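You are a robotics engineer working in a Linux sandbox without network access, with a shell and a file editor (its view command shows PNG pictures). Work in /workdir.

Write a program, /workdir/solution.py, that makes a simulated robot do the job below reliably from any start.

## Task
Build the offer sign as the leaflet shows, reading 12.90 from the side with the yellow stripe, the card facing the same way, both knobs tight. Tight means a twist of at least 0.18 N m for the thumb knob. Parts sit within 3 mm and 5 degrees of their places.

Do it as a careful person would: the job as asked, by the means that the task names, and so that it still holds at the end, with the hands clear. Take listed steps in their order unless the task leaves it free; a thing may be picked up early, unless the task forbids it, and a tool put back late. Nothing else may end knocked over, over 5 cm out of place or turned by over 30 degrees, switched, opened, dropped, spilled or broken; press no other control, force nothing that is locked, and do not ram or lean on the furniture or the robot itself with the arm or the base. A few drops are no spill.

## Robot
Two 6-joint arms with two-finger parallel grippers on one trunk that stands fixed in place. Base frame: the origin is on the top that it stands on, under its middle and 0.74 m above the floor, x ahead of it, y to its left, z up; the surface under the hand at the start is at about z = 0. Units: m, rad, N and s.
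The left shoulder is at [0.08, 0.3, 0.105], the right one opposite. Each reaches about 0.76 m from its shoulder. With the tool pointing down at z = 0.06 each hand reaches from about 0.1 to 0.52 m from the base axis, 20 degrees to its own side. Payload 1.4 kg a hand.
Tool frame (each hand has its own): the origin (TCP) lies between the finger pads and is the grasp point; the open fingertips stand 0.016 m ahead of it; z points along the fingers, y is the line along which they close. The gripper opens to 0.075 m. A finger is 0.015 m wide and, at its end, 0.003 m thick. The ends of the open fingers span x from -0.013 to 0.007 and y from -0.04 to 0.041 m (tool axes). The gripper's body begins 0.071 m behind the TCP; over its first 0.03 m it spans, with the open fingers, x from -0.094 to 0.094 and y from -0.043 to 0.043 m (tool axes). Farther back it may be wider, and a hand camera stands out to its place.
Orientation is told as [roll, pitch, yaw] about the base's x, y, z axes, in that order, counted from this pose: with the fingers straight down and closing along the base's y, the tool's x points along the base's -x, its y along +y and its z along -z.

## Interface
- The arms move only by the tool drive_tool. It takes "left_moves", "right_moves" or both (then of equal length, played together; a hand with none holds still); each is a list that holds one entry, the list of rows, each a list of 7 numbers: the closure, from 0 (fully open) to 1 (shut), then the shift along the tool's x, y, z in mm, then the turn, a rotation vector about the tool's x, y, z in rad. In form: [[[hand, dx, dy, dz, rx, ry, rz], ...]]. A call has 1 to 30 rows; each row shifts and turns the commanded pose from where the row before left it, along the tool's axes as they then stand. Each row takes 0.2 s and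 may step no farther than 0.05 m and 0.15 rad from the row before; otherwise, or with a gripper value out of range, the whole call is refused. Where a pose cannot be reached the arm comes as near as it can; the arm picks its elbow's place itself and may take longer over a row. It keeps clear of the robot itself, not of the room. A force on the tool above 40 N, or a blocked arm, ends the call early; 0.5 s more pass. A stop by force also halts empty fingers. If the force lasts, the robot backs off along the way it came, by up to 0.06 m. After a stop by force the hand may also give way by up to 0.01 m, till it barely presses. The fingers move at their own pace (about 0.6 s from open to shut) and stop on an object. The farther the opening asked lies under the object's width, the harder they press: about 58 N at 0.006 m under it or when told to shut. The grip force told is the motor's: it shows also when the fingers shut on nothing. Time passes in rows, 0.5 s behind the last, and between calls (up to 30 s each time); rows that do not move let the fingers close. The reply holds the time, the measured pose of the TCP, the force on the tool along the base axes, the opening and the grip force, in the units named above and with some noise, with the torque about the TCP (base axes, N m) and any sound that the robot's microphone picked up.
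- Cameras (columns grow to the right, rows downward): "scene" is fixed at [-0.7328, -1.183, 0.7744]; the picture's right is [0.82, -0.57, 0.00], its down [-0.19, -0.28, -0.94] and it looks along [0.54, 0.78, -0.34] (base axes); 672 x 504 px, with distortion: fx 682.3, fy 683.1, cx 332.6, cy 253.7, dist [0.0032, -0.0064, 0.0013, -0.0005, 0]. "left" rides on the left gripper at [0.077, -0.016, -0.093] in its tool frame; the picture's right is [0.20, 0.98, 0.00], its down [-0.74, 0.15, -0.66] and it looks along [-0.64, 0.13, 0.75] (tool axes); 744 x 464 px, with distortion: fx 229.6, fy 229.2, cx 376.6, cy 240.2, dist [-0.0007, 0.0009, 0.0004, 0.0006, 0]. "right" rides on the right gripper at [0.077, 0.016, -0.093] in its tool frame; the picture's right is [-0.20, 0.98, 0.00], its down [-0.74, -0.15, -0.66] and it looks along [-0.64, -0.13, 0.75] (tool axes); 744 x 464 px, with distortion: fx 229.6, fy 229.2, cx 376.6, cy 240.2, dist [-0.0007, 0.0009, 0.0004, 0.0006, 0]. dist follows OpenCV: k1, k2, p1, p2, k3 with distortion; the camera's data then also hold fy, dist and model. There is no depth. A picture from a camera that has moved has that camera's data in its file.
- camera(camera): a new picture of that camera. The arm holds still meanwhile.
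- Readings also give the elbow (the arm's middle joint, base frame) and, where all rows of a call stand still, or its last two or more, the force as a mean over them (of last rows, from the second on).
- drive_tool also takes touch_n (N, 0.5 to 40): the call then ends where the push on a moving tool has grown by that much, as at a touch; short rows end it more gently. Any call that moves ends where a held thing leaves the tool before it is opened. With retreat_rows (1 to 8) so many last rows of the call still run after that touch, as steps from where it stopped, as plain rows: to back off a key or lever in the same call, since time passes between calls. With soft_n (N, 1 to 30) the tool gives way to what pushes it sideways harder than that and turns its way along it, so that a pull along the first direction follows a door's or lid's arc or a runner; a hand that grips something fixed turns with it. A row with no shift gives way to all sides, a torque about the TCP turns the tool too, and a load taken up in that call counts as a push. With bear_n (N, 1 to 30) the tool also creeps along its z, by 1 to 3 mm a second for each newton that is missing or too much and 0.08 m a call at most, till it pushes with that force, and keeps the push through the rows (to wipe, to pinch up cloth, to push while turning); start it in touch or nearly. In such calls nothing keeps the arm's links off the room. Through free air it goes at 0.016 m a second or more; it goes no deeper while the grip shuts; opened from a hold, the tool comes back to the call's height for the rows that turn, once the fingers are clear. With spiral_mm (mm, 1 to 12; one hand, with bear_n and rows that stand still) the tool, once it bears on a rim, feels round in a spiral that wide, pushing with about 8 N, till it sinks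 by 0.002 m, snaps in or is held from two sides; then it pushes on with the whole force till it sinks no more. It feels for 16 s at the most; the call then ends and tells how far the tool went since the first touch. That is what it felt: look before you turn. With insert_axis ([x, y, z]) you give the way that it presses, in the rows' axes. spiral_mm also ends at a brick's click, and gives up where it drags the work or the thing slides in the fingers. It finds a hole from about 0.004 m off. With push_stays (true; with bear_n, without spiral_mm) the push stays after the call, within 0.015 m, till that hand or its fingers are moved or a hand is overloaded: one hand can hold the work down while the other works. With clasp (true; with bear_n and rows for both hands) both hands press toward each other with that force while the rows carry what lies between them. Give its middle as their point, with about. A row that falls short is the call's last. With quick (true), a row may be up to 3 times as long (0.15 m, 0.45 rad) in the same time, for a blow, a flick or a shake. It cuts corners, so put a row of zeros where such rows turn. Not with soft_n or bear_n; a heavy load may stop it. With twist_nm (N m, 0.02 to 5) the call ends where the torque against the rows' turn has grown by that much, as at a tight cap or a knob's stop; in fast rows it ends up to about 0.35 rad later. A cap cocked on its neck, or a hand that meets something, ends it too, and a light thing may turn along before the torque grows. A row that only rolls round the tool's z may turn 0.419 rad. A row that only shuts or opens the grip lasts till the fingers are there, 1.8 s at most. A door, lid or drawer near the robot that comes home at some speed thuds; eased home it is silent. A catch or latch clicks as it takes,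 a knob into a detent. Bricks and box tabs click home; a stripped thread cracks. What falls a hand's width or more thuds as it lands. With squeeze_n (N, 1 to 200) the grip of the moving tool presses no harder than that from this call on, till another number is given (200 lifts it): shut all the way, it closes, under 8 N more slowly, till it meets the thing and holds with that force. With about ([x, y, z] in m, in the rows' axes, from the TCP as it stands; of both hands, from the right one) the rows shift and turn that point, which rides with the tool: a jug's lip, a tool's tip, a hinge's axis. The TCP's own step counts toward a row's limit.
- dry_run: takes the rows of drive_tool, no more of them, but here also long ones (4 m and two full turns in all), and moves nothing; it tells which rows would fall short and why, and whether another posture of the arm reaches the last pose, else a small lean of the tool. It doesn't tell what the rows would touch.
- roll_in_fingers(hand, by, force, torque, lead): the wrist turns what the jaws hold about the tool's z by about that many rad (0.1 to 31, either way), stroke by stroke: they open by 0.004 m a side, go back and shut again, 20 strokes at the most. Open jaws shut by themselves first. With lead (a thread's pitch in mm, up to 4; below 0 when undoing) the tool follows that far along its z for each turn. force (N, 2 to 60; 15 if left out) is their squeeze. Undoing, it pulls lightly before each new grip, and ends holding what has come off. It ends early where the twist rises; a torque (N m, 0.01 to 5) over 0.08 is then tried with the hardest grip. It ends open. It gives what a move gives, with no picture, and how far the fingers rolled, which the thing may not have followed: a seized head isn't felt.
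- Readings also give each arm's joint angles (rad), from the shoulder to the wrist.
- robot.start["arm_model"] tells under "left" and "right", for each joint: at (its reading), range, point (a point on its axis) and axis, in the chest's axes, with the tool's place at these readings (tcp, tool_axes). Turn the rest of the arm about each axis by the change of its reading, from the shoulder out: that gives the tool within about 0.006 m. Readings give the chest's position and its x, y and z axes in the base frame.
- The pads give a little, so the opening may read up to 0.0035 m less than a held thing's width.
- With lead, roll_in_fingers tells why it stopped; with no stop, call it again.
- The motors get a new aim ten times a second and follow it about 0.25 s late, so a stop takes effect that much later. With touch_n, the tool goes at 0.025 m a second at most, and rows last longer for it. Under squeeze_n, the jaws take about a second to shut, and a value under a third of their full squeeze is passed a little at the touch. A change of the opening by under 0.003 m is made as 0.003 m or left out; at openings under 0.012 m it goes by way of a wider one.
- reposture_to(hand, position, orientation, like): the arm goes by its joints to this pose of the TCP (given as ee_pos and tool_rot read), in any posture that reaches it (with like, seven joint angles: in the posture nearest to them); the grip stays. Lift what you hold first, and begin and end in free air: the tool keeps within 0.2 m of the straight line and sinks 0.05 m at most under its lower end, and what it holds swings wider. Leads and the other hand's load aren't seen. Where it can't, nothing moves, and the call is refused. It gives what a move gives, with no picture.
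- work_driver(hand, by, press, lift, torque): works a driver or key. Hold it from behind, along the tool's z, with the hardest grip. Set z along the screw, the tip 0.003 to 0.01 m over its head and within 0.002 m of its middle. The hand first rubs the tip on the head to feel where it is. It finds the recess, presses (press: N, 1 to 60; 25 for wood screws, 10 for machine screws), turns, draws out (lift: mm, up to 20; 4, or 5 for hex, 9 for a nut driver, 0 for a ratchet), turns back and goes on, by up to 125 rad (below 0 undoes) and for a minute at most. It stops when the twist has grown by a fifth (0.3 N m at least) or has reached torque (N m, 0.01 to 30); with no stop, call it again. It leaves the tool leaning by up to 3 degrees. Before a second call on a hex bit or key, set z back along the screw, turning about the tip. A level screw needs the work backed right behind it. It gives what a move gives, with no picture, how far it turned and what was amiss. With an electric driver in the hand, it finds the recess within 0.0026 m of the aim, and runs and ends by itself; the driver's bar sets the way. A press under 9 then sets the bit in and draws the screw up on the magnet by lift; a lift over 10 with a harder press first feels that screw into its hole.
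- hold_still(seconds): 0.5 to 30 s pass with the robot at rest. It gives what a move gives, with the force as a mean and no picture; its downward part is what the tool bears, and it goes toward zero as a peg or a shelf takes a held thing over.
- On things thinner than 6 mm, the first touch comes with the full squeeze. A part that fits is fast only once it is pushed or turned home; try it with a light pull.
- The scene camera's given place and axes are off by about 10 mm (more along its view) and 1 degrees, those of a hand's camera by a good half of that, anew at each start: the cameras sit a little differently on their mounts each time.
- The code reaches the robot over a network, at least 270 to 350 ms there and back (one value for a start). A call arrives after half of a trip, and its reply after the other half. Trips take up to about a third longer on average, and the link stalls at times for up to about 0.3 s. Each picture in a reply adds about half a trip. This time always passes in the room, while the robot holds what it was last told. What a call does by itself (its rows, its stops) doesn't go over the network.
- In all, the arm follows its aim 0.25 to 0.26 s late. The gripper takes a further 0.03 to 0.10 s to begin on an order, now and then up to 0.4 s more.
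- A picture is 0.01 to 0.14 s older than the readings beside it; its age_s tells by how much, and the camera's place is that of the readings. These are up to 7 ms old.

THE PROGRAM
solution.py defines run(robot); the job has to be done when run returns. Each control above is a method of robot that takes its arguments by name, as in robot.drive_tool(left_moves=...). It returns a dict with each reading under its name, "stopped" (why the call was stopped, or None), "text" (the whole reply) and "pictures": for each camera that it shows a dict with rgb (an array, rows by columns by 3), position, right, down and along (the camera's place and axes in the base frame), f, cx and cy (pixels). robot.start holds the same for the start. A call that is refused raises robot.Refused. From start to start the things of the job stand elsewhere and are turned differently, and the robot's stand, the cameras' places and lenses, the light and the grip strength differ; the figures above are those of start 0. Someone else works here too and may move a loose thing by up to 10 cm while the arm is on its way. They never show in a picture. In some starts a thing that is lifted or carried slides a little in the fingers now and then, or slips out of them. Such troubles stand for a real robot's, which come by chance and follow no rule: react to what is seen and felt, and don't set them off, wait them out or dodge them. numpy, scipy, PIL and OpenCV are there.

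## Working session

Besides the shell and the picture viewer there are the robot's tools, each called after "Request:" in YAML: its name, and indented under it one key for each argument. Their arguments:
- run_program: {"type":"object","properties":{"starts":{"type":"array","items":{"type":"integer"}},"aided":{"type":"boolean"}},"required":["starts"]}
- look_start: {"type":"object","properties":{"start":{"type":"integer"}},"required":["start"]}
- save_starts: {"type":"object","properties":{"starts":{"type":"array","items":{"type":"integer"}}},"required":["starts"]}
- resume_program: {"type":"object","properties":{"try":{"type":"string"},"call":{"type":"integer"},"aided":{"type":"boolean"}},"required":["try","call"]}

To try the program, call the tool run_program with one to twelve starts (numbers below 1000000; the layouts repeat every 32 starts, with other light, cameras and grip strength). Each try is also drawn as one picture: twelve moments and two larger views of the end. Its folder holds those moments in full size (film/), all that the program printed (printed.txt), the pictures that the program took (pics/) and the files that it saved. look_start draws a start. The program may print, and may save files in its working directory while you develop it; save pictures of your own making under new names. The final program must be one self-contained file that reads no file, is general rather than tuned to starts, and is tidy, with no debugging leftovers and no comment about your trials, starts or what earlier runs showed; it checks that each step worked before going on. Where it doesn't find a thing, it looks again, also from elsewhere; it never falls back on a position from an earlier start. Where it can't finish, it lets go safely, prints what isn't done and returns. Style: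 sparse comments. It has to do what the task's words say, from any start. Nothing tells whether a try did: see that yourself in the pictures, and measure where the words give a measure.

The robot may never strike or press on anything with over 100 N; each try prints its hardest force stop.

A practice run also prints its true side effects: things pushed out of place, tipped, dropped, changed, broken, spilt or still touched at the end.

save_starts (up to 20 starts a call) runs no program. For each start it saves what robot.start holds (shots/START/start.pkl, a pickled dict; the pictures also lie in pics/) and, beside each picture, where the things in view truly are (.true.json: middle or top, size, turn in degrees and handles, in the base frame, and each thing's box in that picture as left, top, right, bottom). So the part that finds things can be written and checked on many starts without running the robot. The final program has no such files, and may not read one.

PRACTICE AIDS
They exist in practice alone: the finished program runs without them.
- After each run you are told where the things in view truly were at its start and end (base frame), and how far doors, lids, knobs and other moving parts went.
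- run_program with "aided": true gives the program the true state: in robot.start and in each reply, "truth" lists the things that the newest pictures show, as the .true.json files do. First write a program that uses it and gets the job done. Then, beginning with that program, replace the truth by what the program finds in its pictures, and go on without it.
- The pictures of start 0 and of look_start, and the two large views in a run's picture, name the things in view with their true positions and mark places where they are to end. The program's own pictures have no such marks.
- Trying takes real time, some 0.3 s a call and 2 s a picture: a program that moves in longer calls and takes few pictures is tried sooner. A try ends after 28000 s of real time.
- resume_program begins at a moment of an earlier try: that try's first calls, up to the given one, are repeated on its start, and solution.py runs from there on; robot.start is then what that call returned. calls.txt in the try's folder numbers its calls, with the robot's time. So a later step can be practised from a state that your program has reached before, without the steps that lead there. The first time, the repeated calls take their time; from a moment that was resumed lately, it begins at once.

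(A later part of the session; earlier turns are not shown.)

```bash
cd /workdir && export OMP_NUM_THREADS=1 && cat dev/lay.py dev/off.py | head -120; cat > dev/t3.py <<'E'
from lay import *
for s,mark in (('22','9'),('4','2'),('17','2'),('30','9'),('21','0')):
    j=job_for(layouts()[s],Builder);b=j.base
    steps=[(j.posts[0],post_seats(b,-.1)),(j.posts[1],post_seats(b,.1)),(j.rails[0],rail_seats(b,TILE_RAIL,[0]))]
    steps+=[(j.tile[m],tile_seats(j.rails[0],m)) for m in '.2910']
    for thing,S in steps:
        if thing is j.tile[mark]: break
        thing.T=S[0].place();j.built.add(thing)
    g=grasps_of(thing.shape);seat=S[0]
    for arm in j.arms:
        c=g.costs+j.hold_costs(arm,thing,seat.poses())
        for k in np.argsort(c)[:4]:
            if c[k]==np.inf: continue
            t=seat.poses()[-1]@g.poses[k];tilt=np.degrees(np.arccos(-t[2,2]))*np.sign(t[2,0]+1e-9)
            out=[]
            for T,op in [(T,0) for T in seat.poses()]+[(seat.poses()[-1],OPENING)]:
                q=arm.solve(T@g.poses[k]);cs,r=arm.balls(q,g.widths[k]+op);boxes=j.obstacles([thing])
                gp=gaps_to_boxes(cs[:-13],r[:-13],boxes);i=gp.argmin();nf=2*len(FINGER)
                loc=(FINGER[i%len(FINGER)] if i<nf else PALM[i-nf])[:3]*1000
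                out.append('%.1f%s%s'%(gp[i]*1000,'F' if i<nf else 'P',loc.round().astype(int).tolist()))
            print(s,mark,arm.name,'%.2f'%c[k],'w%d t%d'%(g.widths[k]*1000,tilt),(apply(g.poses[k],TIP)*1000).round(),'slack %.2f'%np.minimum(q-LOW,HIGH-q).min(),' '.join(out))
E
python dev/t3.py
```

```text
# offline layouts from the truth
from off import *
import re,json,os
SH={'base':BASE,'holder':HOLDER,'card':CARD,'post':POST,'knob':KNOB,'tile rail':TILE_RAIL,'card rail':CARD_RAIL,'top rail':TOP_RAIL}
MARK=dict(one='1',two='2',nine='9',zero='0',three='3',six='6',point='.')
class Fake:
    Refused=Exception
    start=pickle.load(open('/workdir/shots/1/start.pkl','rb'))
    def hold_still(self,**k): return self.start
    def dry_run(self,**k): return {'text':''}
    def camera(self,**k): return self.start
def layouts():
    return json.load(open('/workdir/data/layouts.json'))
def job_for(truth,cls):
    j=cls(Fake());j.unseen=[];j.tile={};used=set()
    for a in j.arms: a.q=a.goal=a.aim=mirrored(a,PARK)
    for t in truth:
        n=tname(t['name']);c=[x for x in j.things if x.name==n and x not in used]
        if not c: continue
        x=c[0];used.add(x);T=tpose(t)
        if n=='leaflet': T=T@frame((0,-0.0295,0),LEAFLET_LEAN)
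        if n=='tile': m=MARK[t['name'].split()[1]];x.shape=TILES[m];j.tile[m]=x
        j.put(x,T)
    return j
import sys;sys.path.insert(0,'/workdir/tools');sys.path.insert(0,'/workdir/dev')
import build;build.load(['/workdir/dev/common.py'])
from sol import *
import sol,pickle,time,glob
from mont import mont
def draw(p,items,k=1,boxes=[],flip=True):
    im=cv2.resize(np.ascontiguousarray(p.rgb[...,::-1].astype(np.uint8)),None,fx=k,fy=k,interpolation=cv2.INTER_CUBIC)
    for shape,T in items:
        o=Outline(p,shape,T,boxes)
        if not len(o.points): continue
        u,n,J=o.project(T);d,w=o.nearest_edges(u,n,2)
        for ui,di,wi in zip(u,d,w):
            x,y=np.round((ui+.5)*k-.5).astype(int);c=(255,0,0) if wi==0 else (0,255,0) if abs(di)<.8 else (255,0,255)
            if k>1: cv2.circle(im,(int(x),int(y)),1,c,-1)
            else: im[y:y+2,x:x+2]=c
    return im[::-1,::-1].copy() if flip else im
def cmap(p):
    pal=np.array([(255,0,0),(255,255,255),(0,0,255),(0,255,255),(0,255,0),(0,100,200),(0,0,0)],np.float32)
    return (np.clip(np.moveaxis(p.colours,0,-1).astype(np.float32).clip(0,40)/40@pal,0,255)*(.3+.7*p.free[...,None])).astype(np.uint8)[::-1,::-1].copy()
def crop(p,point,size=60,k=5,items=[],gamma=1):
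    u=p.pixels(apply(inv(p.pose()),point));im=draw(p,items,k,flip=False)
    im=cv2.getRectSubPix(im,(size*k,size*k),tuple(((u+.5)*k).tolist()))[::-1,::-1].copy()
    return (255*(im/255.)**gamma).astype(np.uint8)
def latest(s,name='survey.pkl'): return sorted(glob.glob(f'/workdir/runs/*_start{s}/{name}'))[-1]
def lines(p,items,k,point,size):
    """zoomed crop with thin model edges"""
    u0=p.pixels(apply(inv(p.pose()),point));M=np.array([[k,0,size*k/2-k*u0[0]],[0,k,size*k/2-k*u0[1]]])
    im=cv2.warpAffine(np.ascontiguousarray(p.rgb[...,::-1]),M,(size*k,size*k),flags=cv2.INTER_CUBIC)
    for shape,T in items:
        o=Outline(p,shape,T,[])
        if len(o.points):
            for u in o.project(T)[0]: cv2.circle(im,tuple(np.round((M@np.r_[u,1])*4).astype(int).tolist()),5,(0,255,0) if shape is not BASE else (255,0,255),-1,cv2.LINE_AA,2)
    return im[::-1,::-1].copy()
def sheet(ims,n,name='a'):
    ims=list(ims)
    while len(ims)%n: ims.append(ims[0]*0)
    cv2.imwrite(f'/workdir/view/{name}.png',np.vstack([np.hstack(ims[k:k+n]) for k in range(0,len(ims),n)]))
SH={'base':BASE,'holder':HOLDER,'card':CARD,'post':POST,'knob':KNOB,'tile rail':TILE_RAIL,'card rail':CARD_RAIL,'top rail':TOP_RAIL,'leaflet':LEAFLET}
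def true_items(job):
    G=job.base.T@inv(tpose([t for t in job.truth if t['name']=='sign base'][0]));out=[]
    for t in job.truth:
        n=tname(t['name']);T=G@tpose(t)
        if n=='tile': out.append((TILES[MARK[t['name'].split()[1]]],T))
        elif n=='leaflet': out.append((LEAFLET,T@frame((0,-0.0295,0),LEAFLET_LEAN)))
        elif n in SH: out.append((SH[n],T))
    return out
sol.Dev=sol.Reader
import json
def load_pic(job,d,n,gap=0.075):
    arm=job.arms[n.endswith('right')];s=json.load(open(f'/workdir/runs/{d}/pics/{n}.json'));s['rgb']=cv2.imread(f'/workdir/runs/{d}/pics/{n}.png')[...,::-1].copy()
    arm.q=joint_angles(shifted(camera_told(s)@job.drive.tool_from_camera[arm],-arm.home));arm.gap=gap;arm.way=np.zeros(6)
    return Picture(arm,job.arms,s)
import os
def pic_names(d):
    """call number -> picture name"""
    calls=[int(l.split()[0]) for l in open(f'/workdir/runs/{d}/calls.txt') if l.split() and l.split()[0].isdigit() and l.split()[-1]=='camera']
    pics=sorted([f[:-4] for f in os.listdir(f'/workdir/runs/{d}/pics') if f.endswith('png') and not f.startswith('000')],key=lambda f:int(f.split('_')[0]))
    return dict(zip(calls,pics[-len(calls):]))
def raw(d,call): 
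    return cv2.imread(f'/workdir/runs/{d}/pics/{pic_names(d)[call]}.png')[::-1,::-1].copy()
def looks(run):
    f=open(f'/workdir/runs/{run}/looks.pkl','rb');out={}
    while True:
        try: j=Upk(f).load()
        except EOFError: return out
        out[j.call]=j
def tightest(j,arm,tool,gap,skip,n=3):
    q=arm.solve(tool[None]);c,r=arm.balls(q,gap);out=[]
    for t in j.known():
        if t in skip: continue
        g=gaps_to_boxes(c,r,t.boxes())[0];k=g.argmin()
        if g[k]<.02: out.append((round(g[k]*1000,1),t.name,r1(apply(inv(tool),c[0,k])),round(r[k]*1000,1)))
    return sorted(out)[:n]
22 9 left 1.76 w14 t-14 [14.  0. 13.] slack 0.48 27.9F[-42, 6, -31] 5.5F[-79, 12, -60] 5.9F[-79, 12, -60] 5.0F[-79, 12, -60] 5.5P[-85, 0, -79]
4 2 left 1.68 w14 t-14 [-4.  0. 13.] slack 0.47 30.1F[-42, 6, -31] 5.5F[-79, 12, -60] 6.6P[88, -19, -106] 5.5P[88, -19, -106] 5.5P[88, -19, -106]
4 2 left 1.82 w14 t-14 [-13.   0.  13.] slack 0.48 23.0F[-37, 8, -31] 5.7F[-79, 12, -60] 5.5F[-79, 12, -60] 4.5F[-79, 12, -60] 5.3P[-85, 0, -79]
17 2 left 1.44 w14 t-14 [-13.   0.  13.] slack 0.33 31.3F[6, 2, -14] 16.6P[-3, 0, -79] 20.4P[33, -9, -111] 11.1P[33, -9, -111] 11.1P[33, -9, -111]
17 2 left 1.84 w14 t-14 [-13.   0.   7.] slack 0.36 29.7F[6, 2, -20] 16.2P[-3, 0, -79] 14.7P[33, -9, -111] 6.0P[33, -9, -111] 6.0P[33, -9, -111]
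17 2 right 1.68 w14 t-14 [-4.  0. 13.] slack 0.47 30.1F[-42, 6, -31] 5.5F[-79, 12, -60] 6.6P[88, -19, -106] 5.5P[88, -19, -106] 5.5P[88, -19, -106]
17 2 right 1.82 w14 t-14 [-13.   0.  13.] slack 0.48 23.0F[-37, 8, -31] 5.7F[-79, 12, -60] 5.5F[-79, 12, -60] 4.5F[-79, 12, -60] 5.3P[-85, 0, -79]
30 9 right 1.27 w14 t14 [14.  0. 13.] slack 0.14 33.2P[-85, 0, -79] 16.0F[-22, 2, -6] 12.4F[-19, 2, -2] 4.8F[-22, 2, -6] 8.1F[-22, 2, -6]
30 9 right 1.27 w14 t7 [14.  0. 13.] slack 0.08 35.0F[-6, 1, 14] 20.0F[-22, 2, -6] 15.8F[-19, 2, -2] 8.6F[-22, 2, -6] 11.0F[-22, 2, -6]
30 9 right 1.57 w14 t7 [14.  0.  7.] slack 0.08 35.0F[-6, 1, 14] 15.7F[-22, 2, -6] 11.7F[-22, 2, -6] 4.4F[-25, 2, -10] 7.9F[-25, 2, -10]
30 9 right 1.80 w14 t-14 [14.  0. 13.] slack 0.43 27.9F[-42, 6, -31] 5.5F[-79, 12, -60] 5.9F[-79, 12, -60] 5.0F[-79, 12, -60] 5.5P[-85, 0, -79]
21 0 left 0.81 w14 t-37 [14.  0.  7.] slack 0.82 8.4F[-19, 2, -2] 6.4F[-48, 6, -37] 9.2P[88, -19, -106] 6.6F[-79, 12, -60] 9.9P[88, -19, -106]
21 0 left 0.94 w14 t-37 [14.  0. 13.] slack 0.80 8.5F[-16, 2, 2] 7.5F[-42, 6, -31] 9.2P[88, -19, -106] 8.4F[-74, 6, -52] 9.9P[88, -19, -106]
21 0 left 1.11 w14 t-30 [5. 0. 7.] slack 0.71 14.0F[-22, 2, -6] 6.2F[-47, 10, -43] 7.2P[88, -19, -106] 4.7F[3, 4, -12] 7.8P[88, -19, -106]
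21 0 left 1.29 w14 t-30 [ 5.  0. 13.] slack 0.68 15.0F[-16, 2, 2] 7.0F[-68, 6, -50] 7.2P[88, -19, -106] 6.2F[-79, 12, -60] 7.8P[88, -19, -106]
```

```bash
cd /workdir && grep -h -B3 "trouble: the knob is not" runs/027*/log.txt | cut -c1-170 | head -40; echo; grep -h "both.*knob" runs/02[57]*/log.txt | grep -v hand | cut -c1-150
```

```text
 847 both [0.8438 0.8571] knob bel [-100.0, 0.0, 202.4] tilt [-10.1, -9.0] yaw 30.0 err [-0.0, 1.0, 0.4] 32.0 t1 hand [0.2, -0.2, 14.2]
 848 down 0.000 0.0027 knob bel [-100.1, 1.0, 191.7] tilt [-13.0, -11.7] yaw 30.1 err [-0.1, 1.0, 1.7] 32.1 t0 hand [1.0, -0.2, 15.2]
 852 both [0.5556 0.5333] knob bel [-100.2, -0.3, 189.3] tilt [1.8, -0.6] yaw 30.0 err [-0.2, -0.3, -0.7] 32.0 t0
 852 trouble: the knob is not where it was None knob bel [-100.2, -0.3, 189.3] tilt [1.8, -0.6] yaw 30.0 err [-0.2, -0.3, -0.7] 32.0 t0
 852 trouble: the knob is not where it was None knob bel [-100.2, -0.3, 189.3] tilt [1.8, -0.6] yaw 30.0 err [-0.2, -0.3, -0.7] 32.0 t0
--
1149 both [0.7812 0.9487] knob bel [99.7, 0.5, 200.7] tilt [2.9, -3.3] yaw -119.9 err [0.7, 0.5, 0.7] -8.9 t1 hand [-1.6, 0.8, 12.7]
1150 down 0.000 0.0014 knob bel [100.7, -1.2, 190.4] tilt [11.3, 1.5] yaw -120.1 err [0.7, -0.2, 0.4] -9.1 t0 hand [-1.7, 0.1, 12.4]
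1154 both [0.4565 0.6182] knob bel [99.9, 1.0, 189.8] tilt [-0.3, 3.0] yaw -120.0 err [-0.1, 1.0, -0.2] -9.0 t0
1154 trouble: the knob is not where it was None knob bel [99.9, 1.0, 189.8] tilt [-0.3, 3.0] yaw -120.0 err [-0.1, 1.0, -0.2] -9.0 t0
1154 trouble: the knob is not where it was None knob bel [99.9, 1.0, 189.8] tilt [-0.3, 3.0] yaw -120.0 err [-0.1, 1.0, -0.2] -9.0 t0
--
 954  wiggled 0.0045 knob bel [101.8, 1.3, 193.5] tilt [-12.2, -12.0] yaw 150.2 err [-0.2, 0.3, -0.5] -15.8 t4 hand [-0.8, -0.2, 15.1]
 955  wiggled 0.0012 knob bel [100.6, 0.8, 190.2] tilt [-5.2, -3.0] yaw 150.8 err [-0.4, 0.8, 0.2] -15.2 t1 hand [-0.5, -0.7, 15.7]
 959 both [0.4444 0.5893] knob bel [99.4, 0.2, 190.5] tilt [0.7, 1.6] yaw 150.0 err [-0.6, 0.2, 0.5] -16.0 t0
 959 trouble: the knob is not where it was None knob bel [99.4, 0.2, 190.5] tilt [0.7, 1.6] yaw 150.0 err [-0.6, 0.2, 0.5] -16.0 t0
 959 trouble: the knob is not where it was None knob bel [99.4, 0.2, 190.5] tilt [0.7, 1.6] yaw 150.0 err [-0.6, 0.2, 0.5] -16.0 t0

 716 both [0.6452 0.8276] knob bel [-102.6, -0.9, 223.6] tilt [18.3, -11.4] yaw -0.0 err [1.4, 1.1, 1.6] 5.0 t1
 719 both [0.5938 0.8214] knob bel [-102.9, 2.6, 202.5] tilt [-5.6, 9.7] yaw 0.6 err [-0.9, 1.6, 1.5] 5.6 t1
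 727 both [0.6364 0.7241] knob bel [-98.5, -0.6, 201.7] tilt [6.3, 0.5] yaw 0.0 err [0.5, 0.4, 0.7] 5.0 t1
 731 both [0.6471 0.7931] knob bel [-100.0, -0.3, 201.8] tilt [9.0, -1.3] yaw 0.1 err [1.0, 0.7, 0.8] 5.1 t1
 738 both [0.6061 0.7931] knob bel [-96.3, -0.9, 200.3] tilt [-28.1, -0.3] yaw -0.1 err [0.7, 1.1, 1.3] 5.9 t3
 745 both [0.6875 0.8214] knob bel [-99.3, -3.7, 228.8] tilt [-5.2, 8.0] yaw 0.1 err [0.7, 1.3, 1.8] 5.1 t2
 748 both [0.6053 0.8571] knob bel [-99.2, -2.5, 201.9] tilt [-12.5, 10.0] yaw -0.3 err [0.8, 0.5, 0.9] 5.7 t1
 756 both [0.5405 0.7931] knob bel [-100.4, 1.5, 200.7] tilt [1.1, 4.6] yaw 0.1 err [1.6, 0.5, 1.7] 6.1 t1
 763 both [0.5526 0.8276] knob bel [-100.3, 0.3, 201.4] tilt [-15.4, 0.9] yaw 0.4 err [0.7, 1.3, 1.4] 6.4 t1
 768 both [0.68   0.8077] knob bel [-100.4, 0.2, 190.4] tilt [-5.4, 4.9] yaw 0.0 err [-0.4, 0.2, 0.4] 6.0 t0
 943 both [0.4615 0.6042] knob bel [100.2, -3.0, 234.4] tilt [-14.7, 1.3] yaw -150.5 err [3.2, 1.0, -0.6] -44.5 t1
 946 both [0.5278 0.7778] knob bel [91.6, -4.4, 197.7] tilt [-116.3, -50.1] yaw -150.0 err [-4.4, -2.4, 3.7] -44.0 t1
 954 both [0.7429 0.641 ] knob bel [107.2, 1.9, 193.6] tilt [126.3, 60.7] yaw -149.9 err [1.2, -0.1, -0.4] -44.9 t8
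 962 both [0.5278 0.8056] knob bel [93.3, -0.0, 203.7] tilt [-145.4, -56.8] yaw -149.2 err [-5.7, -3.0, 3.7] -44.2 t1
 964 both [0.6552 0.7632] knob bel [94.2, 0.7, 203.3] tilt [-133.0, -64.0] yaw -149.3 err [-4.8, -2.3, 3.3] -44.3 t1
 998 both [0.75 0.75] knob bel [97.5, 2.9, 223.1] tilt [119.4, -131.1] yaw 150.4 err [-3.5, 4.9, -2.9] -44.6 t2
1001 both [0.4483 0.6875] knob bel [101.8, -0.6, 202.6] tilt [1.1, 3.9] yaw 149.6 err [-2.2, 4.4, -4.4] -44.4 t9
1009 both [0.3871 0.6875] knob bel [102.0, 0.9, 201.3] tilt [-7.6, -1.0] yaw 149.9 err [-3.0, 3.9, -3.7] 44.9 t8
1015 both [0.4194 0.6596] knob bel [99.8, -0.3, 201.2] tilt [-3.3, 2.6] yaw 150.0 err [-2.2, 3.7, -3.8] -45.0 t8
1020 both [0.5111 0.2642] knob bel [100.0, 0.0, 189.0] tilt [0.0, 0.0] yaw 150.0
 623 both [0.7188 0.8409] knob bel [-110.5, -6.1, 228.0] tilt [1.3, 8.4] yaw 60.3 err [5.5, 5.9, -4.0] -17.7 t8
 626 both [0.88   0.8298] knob bel [-100.5, 0.0, 195.4] tilt [13.9, 7.4] yaw 59.2 err [5.5, 5.0, -3.6] -17.8 t8
 634 both [0.9375 0.8043] knob bel [-99.1, 1.0, 201.5] tilt [-0.7, -3.8] yaw 59.7 err [5.9, 5.0, -4.5] -18.3 t7
 642 both [0.697  0.8298] knob bel [-98.6, -0.2, 202.1] tilt [1.1, -1.7] yaw 59.3 err [6.4, 5.8, -3.9] -18.7 t7
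 650 both [0.6875 0.8261] knob bel [-99.8, 0.3, 198.8] tilt [7.7, 11.9] yaw 60.5 err [6.2, 5.3, -4.2] -16.5 t8
 655 both [0.3043 0.1034] knob bel [-100.0, -0.0, 189.0] tilt [0.0, 0.0] yaw 60.0
 718 both [0.5333 0.5714] knob bel [-99.9, -2.2, 229.2] tilt [29.7, -16.0] yaw -60.1 err [-9.9, 0.8, 1.2] 1.9 t170
 721 both [0.4    0.5952] knob bel [-100.5, -2.7, 198.3] tilt [7.2, 2.6] yaw -60.1 err [-10.5, 0.3, 1.3] 1.9 t171
 729 both [0.3333 0.6585] knob bel [-99.7, -0.2, 202.6] tilt [5.6, -4.8] yaw -60.1 err [-10.7, -0.2, 1.6] 1.9 t171
 736 both [0.5667 0.6905] knob bel [-99.0, -1.2, 201.7] tilt [46.0, -15.6] yaw -60.3 err [-11.0, 0.8, 0.7] 1.7 t171
 743 both [0.6591 0.641 ] knob bel [-97.4, -2.8, 227.3] tilt [-11.2, -32.1] yaw -60.3 err [-8.4, 0.2, -0.7] 2.7 t173
 746 both [0.6571 0.4667] knob bel [-89.9, -0.8, 197.0] tilt [274.6, 16.2] yaw -61.3 err [1.1, 0.2, -1.0] 0.7 t171
 754 both [0.4255 0.3667] knob bel [-100.8, 0.8, 201.1] tilt [0.2, -1.4] yaw -60.0 err [2.2, 0.8, -0.9] 3.0 t171
 762 both [0.3617 0.5   ] knob bel [-99.3, -1.0, 200.8] tilt [0.0, 2.8] yaw -60.4 err [1.7, 1.0, -0.2] 2.6 t171
 767 both [0.383  0.4667] knob bel [-100.0, 1.0, 200.7] tilt [1.8, 0.7] yaw -60.1 err [2.0, -0.0, -1.3] 2.9 t171
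 780 both [0.4681 0.6667] knob bel [-103.4, -0.7, 195.9] tilt [-39.7, 1.3] yaw -59.7 err [-1.4, 0.3, -6.1] 3.3 t170
 788 both [0.4667 0.5312] knob bel [-101.9, 1.2, 226.6] tilt [-5.3, 3.4] yaw -59.5 err [-1.9, 0.2, -5.4] 2.5 t172
 791 both [0.5227 0.5   ] knob bel [-100.8, 1.3, 201.7] tilt [-2.1, 0.8] yaw -59.9 err [-1.8, 0.3, -5.3] 3.1 t172
 799 both [0.5854 0.4062] knob bel [-97.7, 0.0, 198.0] tilt [17.3, 8.8] yaw -60.5 err [-0.7, 0.0, -6.0] 2.5 t173
 806 both [0.5227 0.25  ] knob bel [-99.5, -0.6, 200.2] tilt [3.1, 3.3] yaw -60.4 err [-0.5, 0.4, -5.8] 2.6 t172
 811 both [0.2    0.2679] knob bel [-100.0, -0.0, 189.0] tilt [0.0, 0.0] yaw -60.0
 638 both [0.6667 0.7818] knob bel [-95.3, 6.1, 221.9] tilt [-132.1, -89.8] yaw -89.4 err [4.7, 4.1, -1.1] 40.6 t1
 641 both [0.7    0.8511] knob bel [-98.3, 1.0, 199.4] tilt [7.5, 5.1] yaw -89.9 err [6.7, 5.0, -4.6] 40.1 t8
 649 both [0.3095 0.8   ] knob bel [-102.9, -1.2, 199.4] tilt [7.5, 7.4] yaw -90.0 err [7.1, 4.8, -4.6] 40.0 t8
 657 both [0.6512 0.8085] knob bel [-101.0, -1.2, 200.9] tilt [-5.3, -0.4] yaw -89.8 err [6.0, 4.8, -4.1] 40.2 t7
 665 both [0.7674 0.8085] knob bel [-101.4, -0.1, 194.9] tilt [26.3, 13.3] yaw -90.8 err [5.6, 4.9, -4.1] 39.2 t8
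 675 both [0.1    0.1429] knob bel [-100.0, -0.0, 189.0] tilt [0.0, 0.0] yaw -90.0
 846 both [0.7619 0.6667] knob bel [-98.1, -0.5, 225.3] tilt [13.1, 3.9] yaw -151.1 err [-4.1, -0.5, -1.7] 5.9 t2
 849 both [0.8571 0.6341] knob bel [-100.9, 1.4, 200.2] tilt [-6.9, -5.1] yaw -150.1 err [-3.9, -0.6, -1.8] 4.9 t1
 853 both [0.9545 0.8333] knob bel [-101.9, -0.1, 199.2] tilt [132.9, 7.1] yaw -149.4 err [-5.9, -0.1, -2.8] 5.6 t1
 861 both [0.6957 0.619 ] knob bel [-97.1, 0.2, 203.2] tilt [2.0, -6.3] yaw -149.7 err [-2.1, 0.2, -1.8] 5.3 t6
 868 both [0.7619 0.6429] knob bel [-99.5, -0.4, 202.2] tilt [0.8, -4.9] yaw -149.5 err [-1.5, -0.4, -0.8] 5.5 t6
 875 both [0.7778 0.46  ] knob bel [-100.0, -1.3, 188.0] tilt [4.7, 1.1] yaw -150.0 err [0.0, -1.3, -2.0] 5.0 t0
1052 both [0.7    0.8409] knob bel [100.4, 0.9, 222.8] tilt [22.6, 21.4] yaw 179.9 err [-2.6, 8.9, -5.2] 36.9 t8
1055 both [0.641  0.8864] knob bel [99.1, 1.2, 201.9] tilt [-4.2, -16.1] yaw -179.6 err [-2.9, 9.2, -5.1] 37.4 t7
1063 both [0.725  0.8409] knob bel [100.3, -0.2, 201.9] tilt [-9.1, -3.7] yaw -179.6 err [-2.7, 8.8, -5.1] 37.4 t8
1068 both [0.225 0.32 ] knob bel [100.0, 0.0, 189.0] tilt [0.0, 0.0] yaw -180.0
1001 both [0.     0.8372] knob bel [-191.7, 292.1, 24.7] tilt [95.8, -573.7] yaw -58.9 err [-0.1, 0.0, -0.3] -36.9 t41
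1029 both [0.7727 0.8049] knob bel [-100.8, 3.7, 202.0] tilt [26.6, -55.8] yaw -60.7 err [-3.2, 5.1, -4.0] 41.3 t6
1032 both [0.3333 0.7692] knob bel [-101.2, 2.0, 198.4] tilt [0.5, 3.4] yaw -60.0 err [-2.9, 4.1, -3.6] 41.0 t9
1040 both [0.6786 0.7143] knob bel [-100.7, 0.2, 201.5] tilt [1.3, 0.6] yaw -59.9 err [-2.5, 3.8, -3.5] 41.1 t9
1045 both [0.2222 0.1961] knob bel [-100.0, 0.0, 189.0] tilt [0.0, 0.0] yaw -60.0
 751 both [0.8    0.6667] knob bel [-95.3, -1.7, 204.1] tilt [-57.8, 34.7] yaw 149.9 err [0.7, -0.7, 1.1] -6.1 t10
 754 both [0.75   0.6667] knob bel [-98.7, -1.2, 201.6] tilt [-1.8, 2.1] yaw 150.0 err [0.3, -0.2, 0.6] -6.0 t6
 762 both [0.6471 0.7143] knob bel [-99.8, -0.1, 200.5] tilt [-6.7, -0.2] yaw 150.1 err [0.2, -0.1, 0.5] -5.9 t6
 769 both [0.6667 0.7647] knob bel [-99.5, -0.1, 190.9] tilt [-42.1, 24.1] yaw 150.1 err [0.5, -0.1, 0.9] -7.9 t0
 945 both [0.5854 0.8444] knob bel [97.2, 4.7, 229.8] tilt [16.5, -169.7] yaw 0.3 err [-0.8, 7.7, -1.2] 24.3 t2
 948 both [0.2245 0.9048] knob bel [99.9, 2.9, 197.1] tilt [-9.3, 10.7] yaw -0.2 err [-1.1, 6.9, -3.9] 24.8 t8
 953 both [0.65  0.907] knob bel [99.9, 0.9, 199.8] tilt [22.8, -5.8] yaw -0.2 err [-1.1, 8.9, -5.2] 24.8 t8
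 960 both [0.2885 0.8293] knob bel [99.5, -0.5, 200.6] tilt [-0.4, -0.3] yaw 0.2 err [-1.5, 8.5, -5.4] 25.2 t8
 965 both [0.1852 0.2308] knob bel [100.0, -0.0, 189.0] tilt [0.0, 0.0] yaw 0.0
 735 both [0.9216 0.5763] knob bel [-100.4, 0.1, 190.7] tilt [-2.7, 1.0] yaw -60.0 err [-0.4, 0.1, 0.7] -12.0 t0
 961 both [0.875 0.52 ] knob bel [100.0, 0.5, 190.7] tilt [5.7, 1.8] yaw -30.0 err [-0.0, 0.5, 0.7] -4.0 t0
 852 both [0.5556 0.5333] knob bel [-100.2, -0.3, 189.3] tilt [1.8, -0.6] yaw 30.0 err [-0.2, -0.3, -0.7] 32.0 t0
1154 both [0.4565 0.6182] knob bel [99.9, 1.0, 189.8] tilt [-0.3, 3.0] yaw -120.0 err [-0.1, 1.0, -0.2] -9.0 t0
 649 both [0.5957 0.5238] knob bel [-100.7, 0.4, 190.1] tilt [-10.6, -0.5] yaw 30.0 err [-0.7, 0.4, 0.1] -36.0 t0
 858 both [0.88   0.4667] knob bel [100.1, 0.3, 189.9] tilt [-8.8, -2.8] yaw 30.1 err [0.1, 0.3, -0.1] -16.9 t0
 729 both [1.     0.5593] knob bel [-100.3, -0.1, 190.5] tilt [-0.6, 1.4] yaw 120.0 err [-0.3, -0.1, 0.5] -39.0 t0
 959 both [0.4444 0.5893] knob bel [99.4, 0.2, 190.5] tilt [0.7, 1.6] yaw 150.0 err [-0.6, 0.2, 0.5] -16.0 t0
 695 both [0.7308 0.9231] knob bel [-100.3, 0.2, 190.0] tilt [-5.4, 2.2] yaw 150.0 err [-0.3, 0.2, -0.0] 19.0 t0
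 888 both [0.8409 0.5833] knob bel [100.5, 0.2, 190.1] tilt [9.5, 0.8] yaw 60.0 err [0.5, 0.2, 0.1] 7.0 t0
```

```bash
cd /workdir && export OMP_NUM_THREADS=1 && python - <<'E'
import sys;sys.path.insert(0,'tools')
from ed import *
rep('m_','''        if max(shares) < 0.72 and np.mean(shares) < 0.55:''','''        if max(shares) < 0.72 and np.mean(shares) < (0.45 if thing in self.knobs else 0.55):''')
rep('a_','''class Trouble(Failure):''','''class RowUpset(Failure):
    """A tile that had been fitted has left its place."""


class Trouble(Failure):''')
rep('m_','''        self.built, self.trusted, self.unread, self.tried = set(), set(), set(), []
''','''        self.built, self.trusted, self.unread = set(), set(), set()
        self.tried, self.lost = [], []
''')
rep('r_','''    def carry(self''','''    def row_stands(self):
        """Measure the fitted tiles anew in the last two pictures; whether they are all still in their places."""
        for tile in self.built.intersection(self.tiles):
            if max(self.locate(tile, self.pictures[-2:], tile.scatter(PUSHED)), default=1) < 0.3:
                self.lost.append(tile)
            if tile in self.lost or not self.sits(tile, tile_seats(self.rails[0], tile.name[-1])):
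                self.built.remove(tile)
                return False
        return True

    def carry(self''')
rep('r_','''            self.look_with_both(arm, thing)
            self.park(self.other(arm))
''','''            self.look_with_both(arm, thing)
            if thing in self.tiles and not self.row_stands():
                self.put_away(arm)
                raise RowUpset("the tiles do not stay in their places")
            self.park(self.other(arm))
''')
rep('m_','''PADS = frame(TIP)''','''PUSHED = np.array([5, 5, 1, 40, 40, 25]) * 1e-3
PADS = frame(TIP)''')
sub('r_','    def install(self','                if thing.T is None:','''    def install(self, thing, seats, only_nearer=False):
        self.trusted, self.tried = set(), []
        places = [seat.place() for seat in seats[:1] + holder_seats(self.holder, thing.shape)[::4]]
        for _ in range(14):
            try:
                if self.lost:
                    self.relocate(self.lost, places if self.lost[0] is thing else [])
                    self.lost = []
''')
rep('r_','''                    lost = self.rake(''','''                    self.lost = self.rake(''')
rep('r_','''                lost = [trouble.thing] if isinstance(trouble, Astray) else lost
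''','''                if isinstance(trouble, Astray):
                    self.lost = [trouble.thing]
''')
sub('r_','    def fit_tiles(self','    def find_parts','''    def fit_tiles(self):
        """Fill the row from its middle, then read it once more."""
        row = {tile: tile_seats(self.rails[0], mark) for mark in ".2910" for tile in self.tiles if tile.name[-1] == mark}
        for _ in range(4):
            with suppress(RowUpset):
                for tile, seats in row.items():
                    self.install(tile, seats)
                for tile in row:
                    self.read_again(tile)
                if all(self.sits(tile, seats) for tile, seats in row.items()):
                    return
        raise Failure("the tiles do not stay in their places")

''')
sub('r_','    def clear_hands(self',None,'''    def let_go(self, arm):
        """Lower the held thing till it touches something, and open the fingers there."""
        height = apply(arm.held.pose(), arm.held.shape.rim)[:, 2].min()
        arm.held = None
        with suppress(Trouble):
            self.drive.line(arm, shifted(arm.tool(), -height * EZ), push=0, touch_n=12)
        self.drive.grip(arm, arm.gap + OPENING)
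        self.drive.rise(arm)

    def clear_hands(self):
        """Set down whatever is held and take both hands away. Gives the hands that could not be cleared."""
        stuck = []
        for arm in sorted(self.arms, key=lambda arm: arm.held is None):
            for way_out in (None, None, self.drive.rise, None):
                with suppress(Failure):
                    if way_out:
                        self.let_go(arm) if arm.held else self.drive.rise(arm)
                    if arm.held and not arm.has_lost():
                        self.put_away(arm)
                    arm.held = None
                    self.park(arm)
                    break
            else:
                stuck.append(arm.name)
        return stuck
''')
sub('r_','    def clear_hands(self',None,'''    def clear_hand(self, arm):
        """Set down what a hand holds and take the hand away; whether that worked."""
        for attempt in range(4):
            with suppress(Failure):
                if arm.has_lost():
                    arm.held = None
                if attempt >= 2:
                    if arm.held:
                        self.let_go(arm)
                    self.drive.rise(arm)
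                if arm.held:
                    self.put_away(arm)
                self.park(arm)
                return True
        return False

    def clear_hands(self):
        for arm in sorted(self.arms, key=lambda arm: arm.held is None):
            if not self.clear_hand(arm):
                print(f"Not done: taking the {arm.name} hand away")
''')
rep('r_','''        self.drive.grip(arm, arm.gap + OPENING)
        self.drive.rise(arm)
''','''        self.drive.grip(arm, arm.gap + OPENING)
''')
rep('i_','''    def line(self, arm, T, pace=0.004, push=None):''','''    def line(self, arm, T, pace=0.004, push=None, **options):''')
rep('i_','''        self.follow(arm, self.reach(arm, nudged(start, step * np.linspace(0, 1, count + 1)[1:, None])), push)''','''        self.follow(arm, self.reach(arm, nudged(start, step * np.linspace(0, 1, count + 1)[1:, None])), push, **options)''')
open('src/z_run.py','w').write('''def run(robot):
    job = Builder(robot)
    steps = job.steps()
    try:
        while steps:
            steps[0][1]()
            steps.pop(0)
        print("The sign is built.")
    except Exception as error:
        print(f"Not done: {', '.join(name for name, _ in steps)} ({error})")
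    job.clear_hands()
''')
E
sed -n 60,75p src/i_drive.py; python tools/build.py dev/common.py dev/r_all.py && python -c "import ast;ast.parse(open('solution.py').read())" && python dev/plans.py 23
```

```text
            stopped = self.take(self.robot.drive_tool(**{arm.name + "_moves": moves}, **options))["stopped"]
        except self.robot.Refused as refusal:
            stopped = refusal
        if stopped or arm.has_lost():
            self.anchor(arm, arm.q)
            raise Astray(arm.held) if arm.has_lost() else Trouble(f"the {arm.name} arm stopped: {stopped}")

    def allows(self, arm, q):
        """Whether the robot's guard against touching its own body lets an arm take a posture."""
        rows = np.c_[np.zeros(12), rows_through(np.linspace(arm.aim, q, 13))].round(9)
        with suppress(self.robot.Refused):
            text = self.robot.dry_run(**{arm.name + "_moves": [rows.tolist()]})["text"]
            return not ("robot's body" in text and "no clear posture" in text)
        return True

    def follow(self, arm, goals, push=None, rest=2, **options):
23 19s P:l0.2 w12 t-37 (0,-2) | P:l0.3 w12 t-37 (0,-2) | TR:l1.8 w24 t-37 (-76,0) d35 | .:r0.6 w17 t-30 (0,-2) | 2:r1.1 w14 t-22 (4,-2) > l0.5 w14 t-7 (-4,13) | 9:r1.3 w14 t-14 (13,13) | 1:r1.3 w14 t-37 (-10,13) | 0:r2.4 w37 t-14 (0,7) > l0.8 w14 t-37 (13,6) | CR:l0.7 w24 t-37 (-88,-2) | C:l0.1 w4 t-37 (0,4) | TOP:l0.8 w24 t-45 (0,1) | K:r0.9 w28 t-45 (0,3) | K:l0.2 w28 t-22 (0,-4)
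```

```bash
cd /workdir && python - <<'E'
import sys;sys.path.insert(0,'tools')
from ed import *
rep('r_','''        self.trusted, self.tried = set(), []
''','''        self.trusted, self.tried = set(), []
        self.built.discard(thing)
''')
E
python tools/build.py dev/common.py dev/r_all.py; du -sh runs; df -h /workdir | tail -1
```

```text
4.9G	runs
/dev/vda        252G  6.8G   75G   9% /
```

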